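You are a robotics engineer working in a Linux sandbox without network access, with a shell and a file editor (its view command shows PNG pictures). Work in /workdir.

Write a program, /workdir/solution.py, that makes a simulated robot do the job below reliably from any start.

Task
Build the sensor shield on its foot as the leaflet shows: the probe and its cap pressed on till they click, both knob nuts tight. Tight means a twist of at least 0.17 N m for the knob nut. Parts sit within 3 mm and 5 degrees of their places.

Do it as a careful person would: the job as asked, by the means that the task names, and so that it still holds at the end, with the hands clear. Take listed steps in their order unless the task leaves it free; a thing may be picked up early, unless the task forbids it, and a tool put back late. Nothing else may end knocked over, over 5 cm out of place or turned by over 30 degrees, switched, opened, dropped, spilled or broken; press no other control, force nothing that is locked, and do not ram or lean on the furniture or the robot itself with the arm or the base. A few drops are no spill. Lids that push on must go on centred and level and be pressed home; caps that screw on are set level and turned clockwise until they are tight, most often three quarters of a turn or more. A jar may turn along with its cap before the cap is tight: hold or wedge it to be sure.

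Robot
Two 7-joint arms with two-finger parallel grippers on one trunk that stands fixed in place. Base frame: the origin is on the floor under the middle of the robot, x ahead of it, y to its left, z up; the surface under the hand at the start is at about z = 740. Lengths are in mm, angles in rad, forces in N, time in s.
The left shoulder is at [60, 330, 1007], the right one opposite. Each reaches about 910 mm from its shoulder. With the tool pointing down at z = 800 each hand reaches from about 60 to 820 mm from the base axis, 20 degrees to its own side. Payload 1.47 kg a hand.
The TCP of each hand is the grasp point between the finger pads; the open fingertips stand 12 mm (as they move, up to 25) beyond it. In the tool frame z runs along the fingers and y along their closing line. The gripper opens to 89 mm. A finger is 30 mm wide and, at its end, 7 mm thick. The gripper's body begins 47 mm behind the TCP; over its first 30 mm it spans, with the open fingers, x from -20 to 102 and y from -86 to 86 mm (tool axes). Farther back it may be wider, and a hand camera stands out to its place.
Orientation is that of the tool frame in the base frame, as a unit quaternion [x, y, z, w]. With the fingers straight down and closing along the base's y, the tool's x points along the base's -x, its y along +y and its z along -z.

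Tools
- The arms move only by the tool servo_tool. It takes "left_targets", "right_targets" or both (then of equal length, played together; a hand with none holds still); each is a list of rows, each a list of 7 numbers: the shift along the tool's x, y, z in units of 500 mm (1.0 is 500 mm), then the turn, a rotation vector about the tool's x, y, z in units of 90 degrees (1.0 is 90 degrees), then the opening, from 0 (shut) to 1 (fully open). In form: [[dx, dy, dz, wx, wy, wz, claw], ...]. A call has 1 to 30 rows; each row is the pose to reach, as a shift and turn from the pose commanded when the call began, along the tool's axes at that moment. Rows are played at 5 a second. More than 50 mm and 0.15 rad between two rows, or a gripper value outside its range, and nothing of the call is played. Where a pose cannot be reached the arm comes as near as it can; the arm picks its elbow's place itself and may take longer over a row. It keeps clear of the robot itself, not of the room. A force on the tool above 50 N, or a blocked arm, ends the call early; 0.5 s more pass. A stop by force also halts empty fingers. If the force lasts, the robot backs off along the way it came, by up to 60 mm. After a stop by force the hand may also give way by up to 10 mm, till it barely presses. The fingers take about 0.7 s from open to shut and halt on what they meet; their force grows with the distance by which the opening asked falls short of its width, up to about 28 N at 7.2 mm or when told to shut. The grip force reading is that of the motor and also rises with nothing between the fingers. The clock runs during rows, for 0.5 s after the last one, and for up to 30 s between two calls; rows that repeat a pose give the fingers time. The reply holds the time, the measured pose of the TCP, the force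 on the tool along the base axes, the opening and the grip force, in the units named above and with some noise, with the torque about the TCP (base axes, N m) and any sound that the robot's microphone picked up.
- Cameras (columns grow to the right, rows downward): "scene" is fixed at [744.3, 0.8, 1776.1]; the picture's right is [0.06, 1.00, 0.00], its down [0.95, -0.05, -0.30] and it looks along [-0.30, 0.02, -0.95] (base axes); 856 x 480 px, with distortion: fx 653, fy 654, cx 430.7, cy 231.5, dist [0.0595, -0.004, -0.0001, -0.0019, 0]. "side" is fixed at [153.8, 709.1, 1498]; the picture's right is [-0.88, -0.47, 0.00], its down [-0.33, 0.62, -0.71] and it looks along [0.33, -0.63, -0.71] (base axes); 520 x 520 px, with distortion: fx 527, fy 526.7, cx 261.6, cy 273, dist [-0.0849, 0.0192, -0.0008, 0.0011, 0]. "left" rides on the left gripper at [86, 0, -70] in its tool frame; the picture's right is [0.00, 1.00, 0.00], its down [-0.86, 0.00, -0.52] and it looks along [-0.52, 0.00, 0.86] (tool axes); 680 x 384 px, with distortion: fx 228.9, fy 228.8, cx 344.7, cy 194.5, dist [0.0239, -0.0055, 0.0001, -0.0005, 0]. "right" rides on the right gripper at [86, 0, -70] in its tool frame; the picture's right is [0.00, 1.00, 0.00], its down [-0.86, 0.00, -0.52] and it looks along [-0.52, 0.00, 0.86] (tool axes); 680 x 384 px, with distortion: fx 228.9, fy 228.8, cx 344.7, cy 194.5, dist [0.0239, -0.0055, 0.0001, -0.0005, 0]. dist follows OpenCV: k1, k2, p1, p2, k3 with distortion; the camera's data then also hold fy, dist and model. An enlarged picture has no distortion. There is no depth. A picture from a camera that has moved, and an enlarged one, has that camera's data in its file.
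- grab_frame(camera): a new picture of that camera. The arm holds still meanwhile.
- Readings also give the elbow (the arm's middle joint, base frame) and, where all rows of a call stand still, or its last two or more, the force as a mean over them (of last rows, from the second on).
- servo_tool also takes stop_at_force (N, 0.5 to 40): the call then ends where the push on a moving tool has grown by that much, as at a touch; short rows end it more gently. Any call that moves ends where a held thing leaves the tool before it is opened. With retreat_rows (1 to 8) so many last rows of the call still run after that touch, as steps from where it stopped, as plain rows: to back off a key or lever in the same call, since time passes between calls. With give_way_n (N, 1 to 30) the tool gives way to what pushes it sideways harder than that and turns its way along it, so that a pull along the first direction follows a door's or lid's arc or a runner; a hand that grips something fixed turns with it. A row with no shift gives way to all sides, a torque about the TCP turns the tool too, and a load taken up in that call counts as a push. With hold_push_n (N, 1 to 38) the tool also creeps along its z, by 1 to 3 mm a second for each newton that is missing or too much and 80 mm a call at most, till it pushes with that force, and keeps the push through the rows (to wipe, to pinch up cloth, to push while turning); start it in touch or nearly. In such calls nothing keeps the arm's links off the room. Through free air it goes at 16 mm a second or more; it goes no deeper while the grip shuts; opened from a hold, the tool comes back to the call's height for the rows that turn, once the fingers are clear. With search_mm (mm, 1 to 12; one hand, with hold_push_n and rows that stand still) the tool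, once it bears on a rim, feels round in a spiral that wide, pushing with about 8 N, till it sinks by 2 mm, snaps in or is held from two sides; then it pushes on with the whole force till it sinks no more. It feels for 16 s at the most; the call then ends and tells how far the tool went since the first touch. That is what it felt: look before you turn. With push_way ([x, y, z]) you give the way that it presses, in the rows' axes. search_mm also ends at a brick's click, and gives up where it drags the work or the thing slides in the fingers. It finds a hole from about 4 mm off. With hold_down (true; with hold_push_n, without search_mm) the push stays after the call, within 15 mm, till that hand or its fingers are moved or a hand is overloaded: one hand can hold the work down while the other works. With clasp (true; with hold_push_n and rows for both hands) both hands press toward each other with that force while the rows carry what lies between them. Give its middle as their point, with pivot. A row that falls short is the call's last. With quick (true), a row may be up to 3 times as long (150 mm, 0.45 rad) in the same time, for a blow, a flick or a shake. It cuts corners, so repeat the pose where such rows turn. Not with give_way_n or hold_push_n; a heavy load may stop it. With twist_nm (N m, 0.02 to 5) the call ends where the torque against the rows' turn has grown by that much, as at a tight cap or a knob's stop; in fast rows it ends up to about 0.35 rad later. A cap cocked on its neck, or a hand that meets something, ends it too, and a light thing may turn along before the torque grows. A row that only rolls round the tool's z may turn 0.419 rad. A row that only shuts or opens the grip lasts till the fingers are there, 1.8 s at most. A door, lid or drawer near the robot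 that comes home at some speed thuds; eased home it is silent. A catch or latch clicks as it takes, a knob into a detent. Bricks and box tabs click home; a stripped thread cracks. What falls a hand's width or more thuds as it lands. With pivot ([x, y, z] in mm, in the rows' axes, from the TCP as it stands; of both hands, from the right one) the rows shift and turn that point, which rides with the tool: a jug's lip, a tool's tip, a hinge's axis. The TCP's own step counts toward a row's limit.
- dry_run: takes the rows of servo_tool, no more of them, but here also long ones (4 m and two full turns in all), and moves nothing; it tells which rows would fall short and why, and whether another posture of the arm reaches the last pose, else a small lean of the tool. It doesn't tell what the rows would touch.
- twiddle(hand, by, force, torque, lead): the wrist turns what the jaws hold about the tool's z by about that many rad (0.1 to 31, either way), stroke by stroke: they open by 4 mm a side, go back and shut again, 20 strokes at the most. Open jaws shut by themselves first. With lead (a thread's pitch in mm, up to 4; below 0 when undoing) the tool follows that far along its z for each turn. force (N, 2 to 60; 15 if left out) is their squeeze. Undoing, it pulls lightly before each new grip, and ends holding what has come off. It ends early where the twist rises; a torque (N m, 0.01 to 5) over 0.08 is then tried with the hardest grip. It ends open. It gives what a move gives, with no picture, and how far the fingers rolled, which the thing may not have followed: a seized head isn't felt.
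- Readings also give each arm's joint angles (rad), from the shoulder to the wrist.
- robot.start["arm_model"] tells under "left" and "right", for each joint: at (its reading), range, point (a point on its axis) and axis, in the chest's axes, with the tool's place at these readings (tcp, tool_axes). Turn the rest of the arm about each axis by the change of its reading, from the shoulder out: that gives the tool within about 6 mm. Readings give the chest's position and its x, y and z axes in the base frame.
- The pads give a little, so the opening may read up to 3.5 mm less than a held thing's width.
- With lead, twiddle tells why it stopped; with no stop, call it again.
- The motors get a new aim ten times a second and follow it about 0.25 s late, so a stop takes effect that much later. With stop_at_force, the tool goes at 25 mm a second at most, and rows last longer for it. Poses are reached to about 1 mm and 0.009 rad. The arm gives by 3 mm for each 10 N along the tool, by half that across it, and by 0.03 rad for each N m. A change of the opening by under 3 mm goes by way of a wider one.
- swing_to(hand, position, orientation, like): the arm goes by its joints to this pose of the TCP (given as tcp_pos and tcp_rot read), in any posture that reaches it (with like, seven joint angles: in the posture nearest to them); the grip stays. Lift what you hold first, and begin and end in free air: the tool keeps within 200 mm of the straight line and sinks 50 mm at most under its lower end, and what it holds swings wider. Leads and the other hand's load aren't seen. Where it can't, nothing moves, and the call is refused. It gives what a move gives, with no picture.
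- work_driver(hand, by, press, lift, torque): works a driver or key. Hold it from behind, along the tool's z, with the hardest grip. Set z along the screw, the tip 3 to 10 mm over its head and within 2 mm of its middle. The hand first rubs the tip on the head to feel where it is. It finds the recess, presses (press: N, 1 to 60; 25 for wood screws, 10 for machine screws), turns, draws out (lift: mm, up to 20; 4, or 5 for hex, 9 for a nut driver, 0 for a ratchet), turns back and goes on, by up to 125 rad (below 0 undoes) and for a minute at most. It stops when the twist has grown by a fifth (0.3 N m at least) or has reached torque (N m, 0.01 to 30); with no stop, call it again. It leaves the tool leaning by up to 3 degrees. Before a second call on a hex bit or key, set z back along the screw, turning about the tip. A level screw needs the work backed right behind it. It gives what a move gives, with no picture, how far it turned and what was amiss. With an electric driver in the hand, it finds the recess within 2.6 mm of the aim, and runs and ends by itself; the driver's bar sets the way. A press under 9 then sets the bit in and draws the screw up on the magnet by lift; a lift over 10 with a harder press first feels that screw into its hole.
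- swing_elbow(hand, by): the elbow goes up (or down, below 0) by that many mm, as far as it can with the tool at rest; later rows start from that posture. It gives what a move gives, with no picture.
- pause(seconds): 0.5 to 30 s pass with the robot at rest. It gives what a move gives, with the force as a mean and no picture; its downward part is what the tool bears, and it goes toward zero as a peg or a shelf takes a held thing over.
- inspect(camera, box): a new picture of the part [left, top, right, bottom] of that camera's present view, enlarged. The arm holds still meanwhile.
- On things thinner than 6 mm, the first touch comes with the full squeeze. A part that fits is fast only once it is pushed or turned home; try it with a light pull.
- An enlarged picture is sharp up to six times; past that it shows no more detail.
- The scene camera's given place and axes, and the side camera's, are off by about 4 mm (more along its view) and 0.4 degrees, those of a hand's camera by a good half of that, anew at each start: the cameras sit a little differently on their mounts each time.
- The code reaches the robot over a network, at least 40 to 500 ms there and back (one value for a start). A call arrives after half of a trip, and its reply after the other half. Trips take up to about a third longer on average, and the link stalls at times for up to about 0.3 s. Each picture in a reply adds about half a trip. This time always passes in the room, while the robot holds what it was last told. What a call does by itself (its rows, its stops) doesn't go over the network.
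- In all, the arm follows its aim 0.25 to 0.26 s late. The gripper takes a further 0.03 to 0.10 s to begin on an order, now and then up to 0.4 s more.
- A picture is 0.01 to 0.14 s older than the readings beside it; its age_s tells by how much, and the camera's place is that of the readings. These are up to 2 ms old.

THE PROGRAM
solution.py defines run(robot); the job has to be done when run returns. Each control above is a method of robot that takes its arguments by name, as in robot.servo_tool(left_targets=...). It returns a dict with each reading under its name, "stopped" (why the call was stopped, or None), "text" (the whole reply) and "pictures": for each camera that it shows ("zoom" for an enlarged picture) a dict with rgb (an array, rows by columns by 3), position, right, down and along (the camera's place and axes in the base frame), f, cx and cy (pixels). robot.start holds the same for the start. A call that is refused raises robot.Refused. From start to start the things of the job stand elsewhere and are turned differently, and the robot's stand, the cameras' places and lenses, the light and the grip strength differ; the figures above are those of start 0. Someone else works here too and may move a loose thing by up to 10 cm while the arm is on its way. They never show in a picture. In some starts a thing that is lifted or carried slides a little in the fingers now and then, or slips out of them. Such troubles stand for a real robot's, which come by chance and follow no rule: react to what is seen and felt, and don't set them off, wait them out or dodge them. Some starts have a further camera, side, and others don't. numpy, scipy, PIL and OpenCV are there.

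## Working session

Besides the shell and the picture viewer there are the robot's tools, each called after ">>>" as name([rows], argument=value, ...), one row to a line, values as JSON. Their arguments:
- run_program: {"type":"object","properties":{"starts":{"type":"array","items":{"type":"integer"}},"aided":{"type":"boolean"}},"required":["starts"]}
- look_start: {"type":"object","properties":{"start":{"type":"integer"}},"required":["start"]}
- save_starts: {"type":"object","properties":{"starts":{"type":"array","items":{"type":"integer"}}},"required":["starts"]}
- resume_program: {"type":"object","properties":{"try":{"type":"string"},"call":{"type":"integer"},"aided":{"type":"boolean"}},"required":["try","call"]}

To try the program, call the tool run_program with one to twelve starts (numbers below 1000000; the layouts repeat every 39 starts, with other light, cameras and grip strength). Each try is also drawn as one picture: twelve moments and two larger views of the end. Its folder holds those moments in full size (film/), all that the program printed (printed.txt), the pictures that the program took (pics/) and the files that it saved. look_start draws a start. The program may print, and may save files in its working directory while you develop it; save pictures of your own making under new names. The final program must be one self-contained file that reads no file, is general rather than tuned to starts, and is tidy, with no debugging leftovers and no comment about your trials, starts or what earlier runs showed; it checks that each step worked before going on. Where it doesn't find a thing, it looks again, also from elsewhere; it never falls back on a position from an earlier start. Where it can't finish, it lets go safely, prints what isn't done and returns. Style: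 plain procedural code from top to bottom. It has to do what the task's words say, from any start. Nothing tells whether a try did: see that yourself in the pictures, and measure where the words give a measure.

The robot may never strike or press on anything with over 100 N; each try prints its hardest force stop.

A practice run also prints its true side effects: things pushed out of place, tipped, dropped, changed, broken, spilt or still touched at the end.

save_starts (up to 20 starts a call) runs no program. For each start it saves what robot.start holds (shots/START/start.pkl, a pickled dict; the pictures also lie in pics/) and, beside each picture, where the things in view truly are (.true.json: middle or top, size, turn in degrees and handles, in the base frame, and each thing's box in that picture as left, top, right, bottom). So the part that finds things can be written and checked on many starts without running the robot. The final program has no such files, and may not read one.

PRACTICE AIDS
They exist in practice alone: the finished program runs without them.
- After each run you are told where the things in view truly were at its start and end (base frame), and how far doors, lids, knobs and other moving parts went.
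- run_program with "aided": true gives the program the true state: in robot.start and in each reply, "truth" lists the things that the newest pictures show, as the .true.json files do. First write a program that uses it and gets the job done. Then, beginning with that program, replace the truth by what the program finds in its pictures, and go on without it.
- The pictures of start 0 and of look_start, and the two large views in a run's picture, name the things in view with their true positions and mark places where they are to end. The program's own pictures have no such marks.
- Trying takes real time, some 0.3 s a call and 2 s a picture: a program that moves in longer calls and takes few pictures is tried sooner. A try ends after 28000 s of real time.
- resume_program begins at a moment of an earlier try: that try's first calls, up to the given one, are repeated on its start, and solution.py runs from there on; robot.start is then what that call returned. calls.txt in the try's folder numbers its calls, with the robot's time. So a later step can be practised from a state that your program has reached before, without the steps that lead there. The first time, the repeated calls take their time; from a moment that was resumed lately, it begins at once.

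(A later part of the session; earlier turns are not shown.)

```bash
cd /workdir; for s in 35; do awk '/checkpoint 17 /{f=1} f' runs/020_start$s/o.txt | grep -vE "^(settle|shift_foot|yielding)" | cut -c1-260 | head -90; done
```

```text
do_step t826 c629 v129 checkpoint 17 built 18 real 1445

look_closely t832 c633 v130 nut [ 700.7 -200.5  749. ] 0.54 -> nut [ 699.6 -199.6  749. ] 0.47 n2
line_up t832 c633 v130 right nut [ 699.6 -199.6  749. ] 0.47 way [195   0   0  10] -> screw yaw -120 tilt 0 cost 1.9
seen_in_hand t838 c638 v131  d [-0.2 -0.3 -0. ] rot [0. 0. 0.] score 0.37 offset [-0.44  1.16  1.69]
pick_up t839 c639 v131 w 22.8 held [-0.6 -0.3 32.3]
seen_in_hand t845 c645 v133  d [0.  0.1 0.1] rot [ 0.  0. -0.] score 0.32 offset [0.02 0.71 1.46]
peck t848 c647 v133 off [-0.1 -0.4  5.9] F [-3.1, -3.7, 4.3] w 22.8
   > twiddle<screw_on<put [908.7, 648] [530.6 108.2 894.2] F [-0.1, 0.1, 0.4] T [-0.01, 0.03, 0.02] w 34.7  {'fingers rolled': 19.024, 'strokes': 7}
   > twiddle<screw_on<put [976.8, 649] [530.8 109.1 891.2] F [-0.8, 0.7, -0.1] T [-0.01, -0.03, 0.0] w 34.4  {'fingers rolled': 18.675, 'strokes': 7}
   > twiddle<screw_on<put [996.7, 650] [530.9 109.1 891.1] F [-0.3, 1.4, 0.1] T [0.03, 0.03, -0.01] w 31.9 the twist at the wrist rose to the torque asked for {'fingers rolled': 0.297, 'strokes': 2}
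screw_on t997 c650 v133 off [ 0.   0.7 -0.3] F [-0.3, 1.4, 0.1] w 31.9
sits_right t999 c653 v134 True
do_step t999 c653 v134 checkpoint 18 built 19 real 1984

look_closely t1028 c657 v135 nutL174 [ 682.7 -284.1  751.4] 0.22 -> None n0
take_stock t1079 c682 v146 1: nutL89 [ 681.1 -282.4  751.4] 0.21
take_stock t1144 c700 v155 1: nutL82 [ 680.7 -285.5  751.4] 0.23
take_stock t1204 c721 v165 1: nutL171 [ 682.8 -283.9  751.4] 0.17
look_closely t1230 c725 v166 nutL171 [ 682.8 -283.9  751.4] 0.17 -> nutL146 [ 684.1 -283.4  751.4] 0.18 n1
line_up t1230 c725 v166 right nutL146 [ 684.1 -283.4  751.4] 0.18 way [236.   0.  -8.  10.] -> rest yaw -120 tilt 0 cost 10.6
seen_in_hand t1236 c729 v167  d [-0.6  0.2 -0. ] rot [ 0. -0. -0.] score 0.12 offset [0.1  0.52 1.64]
 TROUBLE in pick_up [1236.1, 729] the nut is not between the fingers
take_stock t1279 c755 v177 1: nutL-180 [ 683.9 -284.3  751.3] 0.25
look_closely t1304 c759 v178 nutL-180 [ 683.9 -284.3  751.3] 0.25 -> None n0
take_stock t1338 c780 v189 1: nutL-90 [ 683.4 -284.5  749. ] 0.26
take_stock t1400 c798 v196 1: nutL170 [ 683.1 -285.3  751.4] 0.35
look_closely t1429 c802 v197 nutL170 [ 683.1 -285.3  751.4] 0.35 -> None n0
take_stock t1471 c825 v209 1: nutL-175 [ 683.9 -284.3  751.4] 0.32
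look_closely t1500 c829 v210 nutL-175 [ 683.9 -284.3  751.4] 0.32 -> None n0
take_stock t1539 c850 v220 1: nutL172 [ 683.3 -285.3  751.4] 0.27
look_closely t1569 c855 v221 nutL172 [ 683.3 -285.3  751.4] 0.27 -> None n0
take_stock t1613 c877 v231 1: nutL175 [ 684.2 -284.9  751.4] 0.27
look_closely t1642 c881 v232 nutL175 [ 684.2 -284.9  751.4] 0.27 -> None n0
take_stock t1684 c903 v244 2: nutL-173 [ 683.3 -284.3  751.4] 0.29 | spacerL1 [ 308.5 -542.9  747. ] 0.17
look_closely t1714 c907 v245 nutL-173 [ 683.3 -284.3  751.4] 0.29 -> None n1
take_stock t1754 c927 v254 1: nutL169 [ 683.5 -285.1  751.4] 0.33
look_closely t1783 c932 v255 nutL169 [ 683.5 -285.1  751.4] 0.33 -> None n0
take_stock t1824 c956 v267 1: nutL-178 [ 684.2 -284.3  751.4] 0.24
look_closely t1855 c960 v268 nutL-178 [ 684.2 -284.3  751.4] 0.24 -> None n0
take_stock t1894 c982 v279 1: nutL-90 [ 682.6 -284.9  749. ] 0.27
take_stock t1960 c1002 v287 1: nutL170 [ 683.1 -285.2  751.4] 0.33
look_closely t1990 c1006 v288 nutL170 [ 683.1 -285.2  751.4] 0.33 -> None n0
take_stock t2028 c1029 v301 2: nutL-174 [ 683.4 -284.2  751.4] 0.30 | spacerL76 [ 669.4 -273.6  758. ] 0.22
look_closely t2066 c1034 v302 spacerL76 [ 669.4 -273.6  758. ] 0.22 -> None n1
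 TROUBLE in line_up [2065.5, 1034] no nut is found that a hand can take
 TROUBLE in do_step [2065.5, 1034] no nut is found that a hand can take
look_closely t2089 c1038 v303 nutL178 [ 685.  -284.7  751.4] 0.20 -> None n0
take_stock t2126 c1060 v314 1: nutL173 [ 683.6 -285.3  751.4] 0.27
look_closely t2155 c1065 v315 nutL173 [ 683.6 -285.3  751.4] 0.27 -> None n0
take_stock t2193 c1088 v326 1: nutL177 [ 684.1 -284.7  751.4] 0.26
look_closely t2222 c1092 v327 nutL177 [ 684.1 -284.7  751.4] 0.26 -> None n0
take_stock t2259 c1112 v337 1: nutL-178 [ 684.6 -284.7  751.4] 0.27
look_closely t2286 c1116 v338 nutL-178 [ 684.6 -284.7  751.4] 0.27 -> None n0
take_stock t2325 c1136 v347 1: nutL170 [ 683.2 -285.   751.4] 0.34
look_closely t2354 c1140 v348 nutL170 [ 683.2 -285.   751.4] 0.34 -> None n0
take_stock t2397 c1164 v360 2: nutL-177 [ 684.2 -284.1  751.4] 0.23 | nutL179 [ 306.8 -508.8  751.4] 0.17
look_closely t2429 c1168 v361 nutL-177 [ 684.2 -284.1  751.4] 0.23 -> None n1
take_stock t2465 c1189 v371 1: nutL-90 [ 684.  -284.7  749. ] 0.28
take_stock t2530 c1210 v379 1: nutL174 [ 684.3 -284.8  751.4] 0.24
look_closely t2558 c1214 v380 nutL174 [ 684.3 -284.8  751.4] 0.24 -> None n0
take_stock t2596 c1234 v390 1: nutL-177 [ 683.1 -284.9  751.4] 0.30
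look_closely t2624 c1238 v391 nutL-177 [ 683.1 -284.9  751.4] 0.30 -> None n0
take_stock t2660 c1261 v403 1: nutL170 [ 683.8 -285.3  751.4] 0.32
look_closely t2690 c1265 v404 nutL170 [ 683.8 -285.3  751.4] 0.32 -> None n0
take_stock t2729 c1289 v415 1: nutL-180 [ 684.2 -284.4  751.4] 0.25
look_closely t2759 c1293 v416 nutL-180 [ 684.2 -284.4  751.4] 0.25 -> None n0
take_stock t2796 c1312 v425 1: nutL-179 [ 683.7 -284.5  751.3] 0.26
look_closely t2822 c1316 v426 nutL-179 [ 683.7 -284.5  751.3] 0.26 -> None n0
take_stock t2859 c1335 v434 1: nutL168 [ 683.3 -285.   751.4] 0.35
 TROUBLE in line_up [2859.4, 1335] no nut is found that a hand can take
 TROUBLE in do_step [2859.4, 1335] no nut is found that a hand can take
look_closely t2888 c1340 v435 nutL168 [ 683.3 -285.   751.4] 0.35 -> None n0
take_stock t2925 c1362 v446 1: nutL-176 [ 684.2 -284.4  751.4] 0.32
look_closely t2955 c1366 v447 nutL-176 [ 684.2 -284.4  751.4] 0.32 -> None n0
take_stock t2992 c1387 v457 1: nutL175 [ 682.8 -285.1  751.4] 0.25
look_closely t3020 c1392 v458 nutL175 [ 682.8 -285.1  751.4] 0.25 -> None n0
take_stock t3057 c1414 v468 1: nutL175 [ 683.8 -284.7  751.4] 0.26
look_closely t3086 c1418 v469 nutL175 [ 683.8 -284.7  751.4] 0.26 -> None n0
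take_stock t3126 c1439 v480 1: nutL-175 [ 683.7 -284.3  751.4] 0.28
look_closely t3153 c1443 v481 nutL-175 [ 683.7 -284.3  751.4] 0.28 -> None n0
take_stock t3195 c1466 v493 1: nutL165 [ 683.5 -285.2  751.4] 0.35
look_closely t3231 c1471 v494 nutL165 [ 683.5 -285.2  751.4] 0.35 -> None n0
take_stock t3269 c1494 v505 1: nutL-178 [ 684.4 -284.2  751.4] 0.24
look_closely t3299 c1498 v506 nutL-178 [ 684.4 -284.2  751.4] 0.24 -> None n0
take_stock t3338 c1519 v516 1: nutL-90 [ 683.6 -284.7  749. ] 0.28
take_stock t3401 c1539 v524 1: nutL172 [ 683.3 -285.2  751.4] 0.33
look_closely t3432 c1543 v525 nutL172 [ 683.3 -285.2  751.4] 0.33 -> None n0
take_stock t3470 c1565 v536 1: nutL-175 [ 684.9 -284.3  751.4] 0.21
look_closely t3499 c1569 v537 nutL-175 [ 684.9 -284.3  751.4] 0.21 -> None n0
```

```bash
cd /workdir; for s in 12; do awk '/checkpoint 17 /{f=1} f' runs/020_start$s/o.txt | grep -vE "^(yielding)" | cut -c1-260 | head -90; done
```

```text
do_step t750 c521 v107 checkpoint 17 built 18 real 1285

look_closely t761 c526 v108 nut [ 635.1 -242.6  749. ] 0.52 -> nut [ 636.1 -243.7  749. ] 0.42 n2
line_up t761 c526 v108 right nut [ 636.1 -243.7  749. ] 0.42 way [195   0   0  10] -> screw yaw -165 tilt 0 cost 4.5
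settle 0.7 [-0.  2.  1.] [0.2,0.9,0.5] [-0.3,-0.9,0.4] [0.4,0.6,-0.4] [-0.4,-0.7,-0.4] [0.5,0.6,-0.3] [-0.7,-0.1,-0.5] [-0.4,0.3,1.0]
settle 1.0 [ 1. -4. -1.] [-0.2,0.0,1.0]
seen_in_hand t772 c536 v109  d [-0.4  0.1 -0. ] rot [ 0. -0.  0.] score 0.34 offset [-0.38 -1.38  1.16]
pick_up t774 c537 v109 w 22.8 held [ 0.1  0.  38.3]
shift_foot t778 c540 v110  [ 0.04 -0.01] 0.12 -> [479.69  69.35] 90.0
seen_in_hand t780 c542 v111  d [ 0.  -0.1  0.2] rot [ 0.  0. -0.] score 0.33 offset [-0.01 -1.08  1.1 ]
settle 0.35 [-1.  2. -2.] [-0.2,-0.2,-0.1]
peck t783 c544 v111 off [0.1 0.2 5.8] F [-2.3, -1.1, 2.7] w 22.8
   > twiddle<screw_on<put [851.0, 545] [479.8 106.6 900.3] F [-0.3, -0.2, -0.5] T [0.0, -0.04, 0.0] w 34.2  {'fingers rolled': 21.468, 'strokes': 8}
   > twiddle<screw_on<put [924.9, 546] [480.  107.  897.8] F [-0.3, -0.8, 0.5] T [-0.03, 0.02, -0.02] w 32.7 the twist at the wrist rose to the torque asked for {'fingers rolled': 16.755, 'strokes': 8}
screw_on t925 c546 v111 off [0.5 0.1 0.3] F [-0.3, -0.8, 0.5] w 32.7
sits_right t927 c549 v112 True
do_step t927 c549 v112 checkpoint 18 built 19 real 1744

look_closely t933 c552 v113 nutL-124 [ 321.1 -367.8  751.4] 0.34 -> nutL-122 [ 321.1 -368.6  751.4] 0.43 n1
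line_up t933 c552 v113 right nutL-122 [ 321.1 -368.6  751.4] 0.43 way [ 58. -20. -16.  10.] -> rest yaw -0 tilt 70 cost 6.7
settle 0.7 [2. 1. 3.] [-0.0,-0.5,0.1]
settle 1.0 [2. 1. 3.] [-0.0,-0.7,-0.3]
seen_in_hand t942 c556 v114  d [-1.8 -0.1  0.5] rot [ 0. -0.  0.] score 0.27 offset [ 0.37 -1.04  1.24]
pick_up t943 c557 v114 w 21.6 held [-18.6  -0.1  26.5]
   > swing<swing<cross_over [948.9, 560] [ 476.2 -235.2  870.8] F [0.0, 0.5, 0.1] T [0.01, 0.0, -0.02] w 0.0 stopped: the held thing left the tool {}
   swing False from [-0.17  0.03 -0.03  2.29  0.43  1.22 -0.07] like [ 0.01  0.6   0.01  1.59  0.34  1.75 -1.47] got [ 0.    0.6   0.03  1.59  0.33  1.75 -1.46]
look_closely t960 c567 v116 nut [ 448.4 -261.4  760. ] 0.58 -> nut [ 448.9 -261.7  760. ] 0.51 n1
line_up t960 c567 v116 right nut [ 448.9 -261.7  760. ] 0.51 way [285   0   0  10] -> screw yaw -75 tilt 0 cost 1.9
settle 0.7 [ 4. -1.  2.] [-0.1,-0.1,-0.0]
settle 1.0 [ 4. -1.  2.] [0.4,0.3,0.3]
seen_in_hand t966 c571 v117  d [-0.5  0.  -0. ] rot [-0.  0.  0.] score 0.33 offset [ 0.31 -1.5   0.68]
pick_up t967 c572 v117 w 22.2 held [-0.6  0.  31.9]
shift_foot t970 c575 v118  [0.53 0.88] -0.25 -> [480.22  70.22] 89.7
seen_in_hand t972 c577 v119  d [ 0.  -0.1  0.1] rot [-0. -0.  0.] score 0.33 offset [-0.04 -1.23  0.82]
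settle 0.35 [-2.  5.  2.] [-0.2,-0.4,-0.2] [0.0,-0.7,0.2] [0.7,0.6,-0.0] [0.7,0.5,0.2] [-0.4,-0.0,-0.0] [-0.5,-0.0,-0.1] [0.6,0.1,-0.2] [-0.7,-0.2,0.2] [-0.6,-0.3,-0.6]
   > lower<peck<screw_on [981.9, 587] [479.9  33.8 896.7] F [1.3, -0.5, 0.7] T [-0.01, -0.03, -0.13] w 21.9 row 7: FORCE {}
peck t982 c587 v119 off [-0.2  0.   5.7] F [1.3, -0.5, 0.7] w 21.9
   > twiddle<screw_on<put [992.6, 588] [480.   33.7 896.7] F [-0.1, -1.1, 0.0] T [0.02, 0.0, 0.0] w 32.8 the twist at the wrist rose to the torque asked for {'fingers rolled': 0.035, 'strokes': 2}
   > twiddle<screw_on<put [1035.7, 589] [480.9  34.6 897.5] F [0.4, 0.1, 1.1] T [0.01, -0.01, 0.02] w 32.8 the twist at the wrist rose to the torque asked for {'fingers rolled': -7.33, 'strokes': 5}
 TROUBLE in screw_on [1035.7, 589] the nut does not run down
take_stock t1075 c616 v130 0: 
take_stock t1117 c633 v138 0: 
take_stock t1160 c652 v146 0: 
 TROUBLE in line_up [1160.2, 652] no nut is found that a hand can take
 TROUBLE in do_step [1160.2, 652] no nut is found that a hand can take
take_stock t1205 c672 v154 0: 
take_stock t1248 c687 v160 0: 
 TROUBLE in line_up [1248.3, 687] no nut is found that a hand can take
 TROUBLE in do_step [1248.3, 687] no nut is found that a hand can take
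take_stock t1290 c706 v167 0: 
take_stock t1332 c723 v174 0: 
 TROUBLE in line_up [1332.2, 723] no nut is found that a hand can take
 TROUBLE in do_step [1332.2, 723] no nut is found that a hand can take
real 2362 sim [1342.5, 726]
```

```bash
cd /workdir; cat dev/t10.py dev/t2.py; python dev/t10.py 020_start35:135,166,167,178,197,210 020_start12:113,114,116,117,119,120
```

```text
# montage with known loose parts drawn
exec(open('/workdir/dev/off.py').read())
ims=[]
for a in sys.argv[1:]:
    run,sel=a.split(':');V=load('runs/'+run)
    for i in map(int,sel.split(',')):
        v=V[i];ps=[p for p in v['known'] if in_sight(v,middle(p)[None])[0]]
        if v['held']: ps.append(in_room(v['held'],*v['tool']))
        im=draw(v,ps,1,True);cv2.putText(im,f"{run[4:]} {i} {v['tag']}",(5,20),0,.7,(0,255,255),2);ims.append(cv2.resize(im,(422,238),interpolation=cv2.INTER_AREA))
ims+=[ims[0]*0]*(-len(ims)%3)
cv2.imwrite('m.png',np.vstack([np.hstack(ims[i:i+3]) for i in range(0,len(ims),3)]))
exec(open('/workdir/dev/off.py').read())
ims=[]
for a in sys.argv[1:]:
    run,sel=a.split(':');V=load('runs/'+run)
    for i in map(int,sel.split(',')):
        v=V[i];ps=rods(v['built'][0])
        if v['held']: ps.append(in_room(v['held'],*v['tool']))
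        im=draw(v,ps,1,False);cv2.putText(im,f"{i} {v['tag']}",(5,20),0,.7,(0,255,255),2);ims.append(cv2.resize(im,(422,238),interpolation=cv2.INTER_AREA))
ims+=[ims[0]*0]*(-len(ims)%3)
cv2.imwrite('m.png',np.vstack([np.hstack(ims[i:i+3]) for i in range(0,len(ims),3)]))
```

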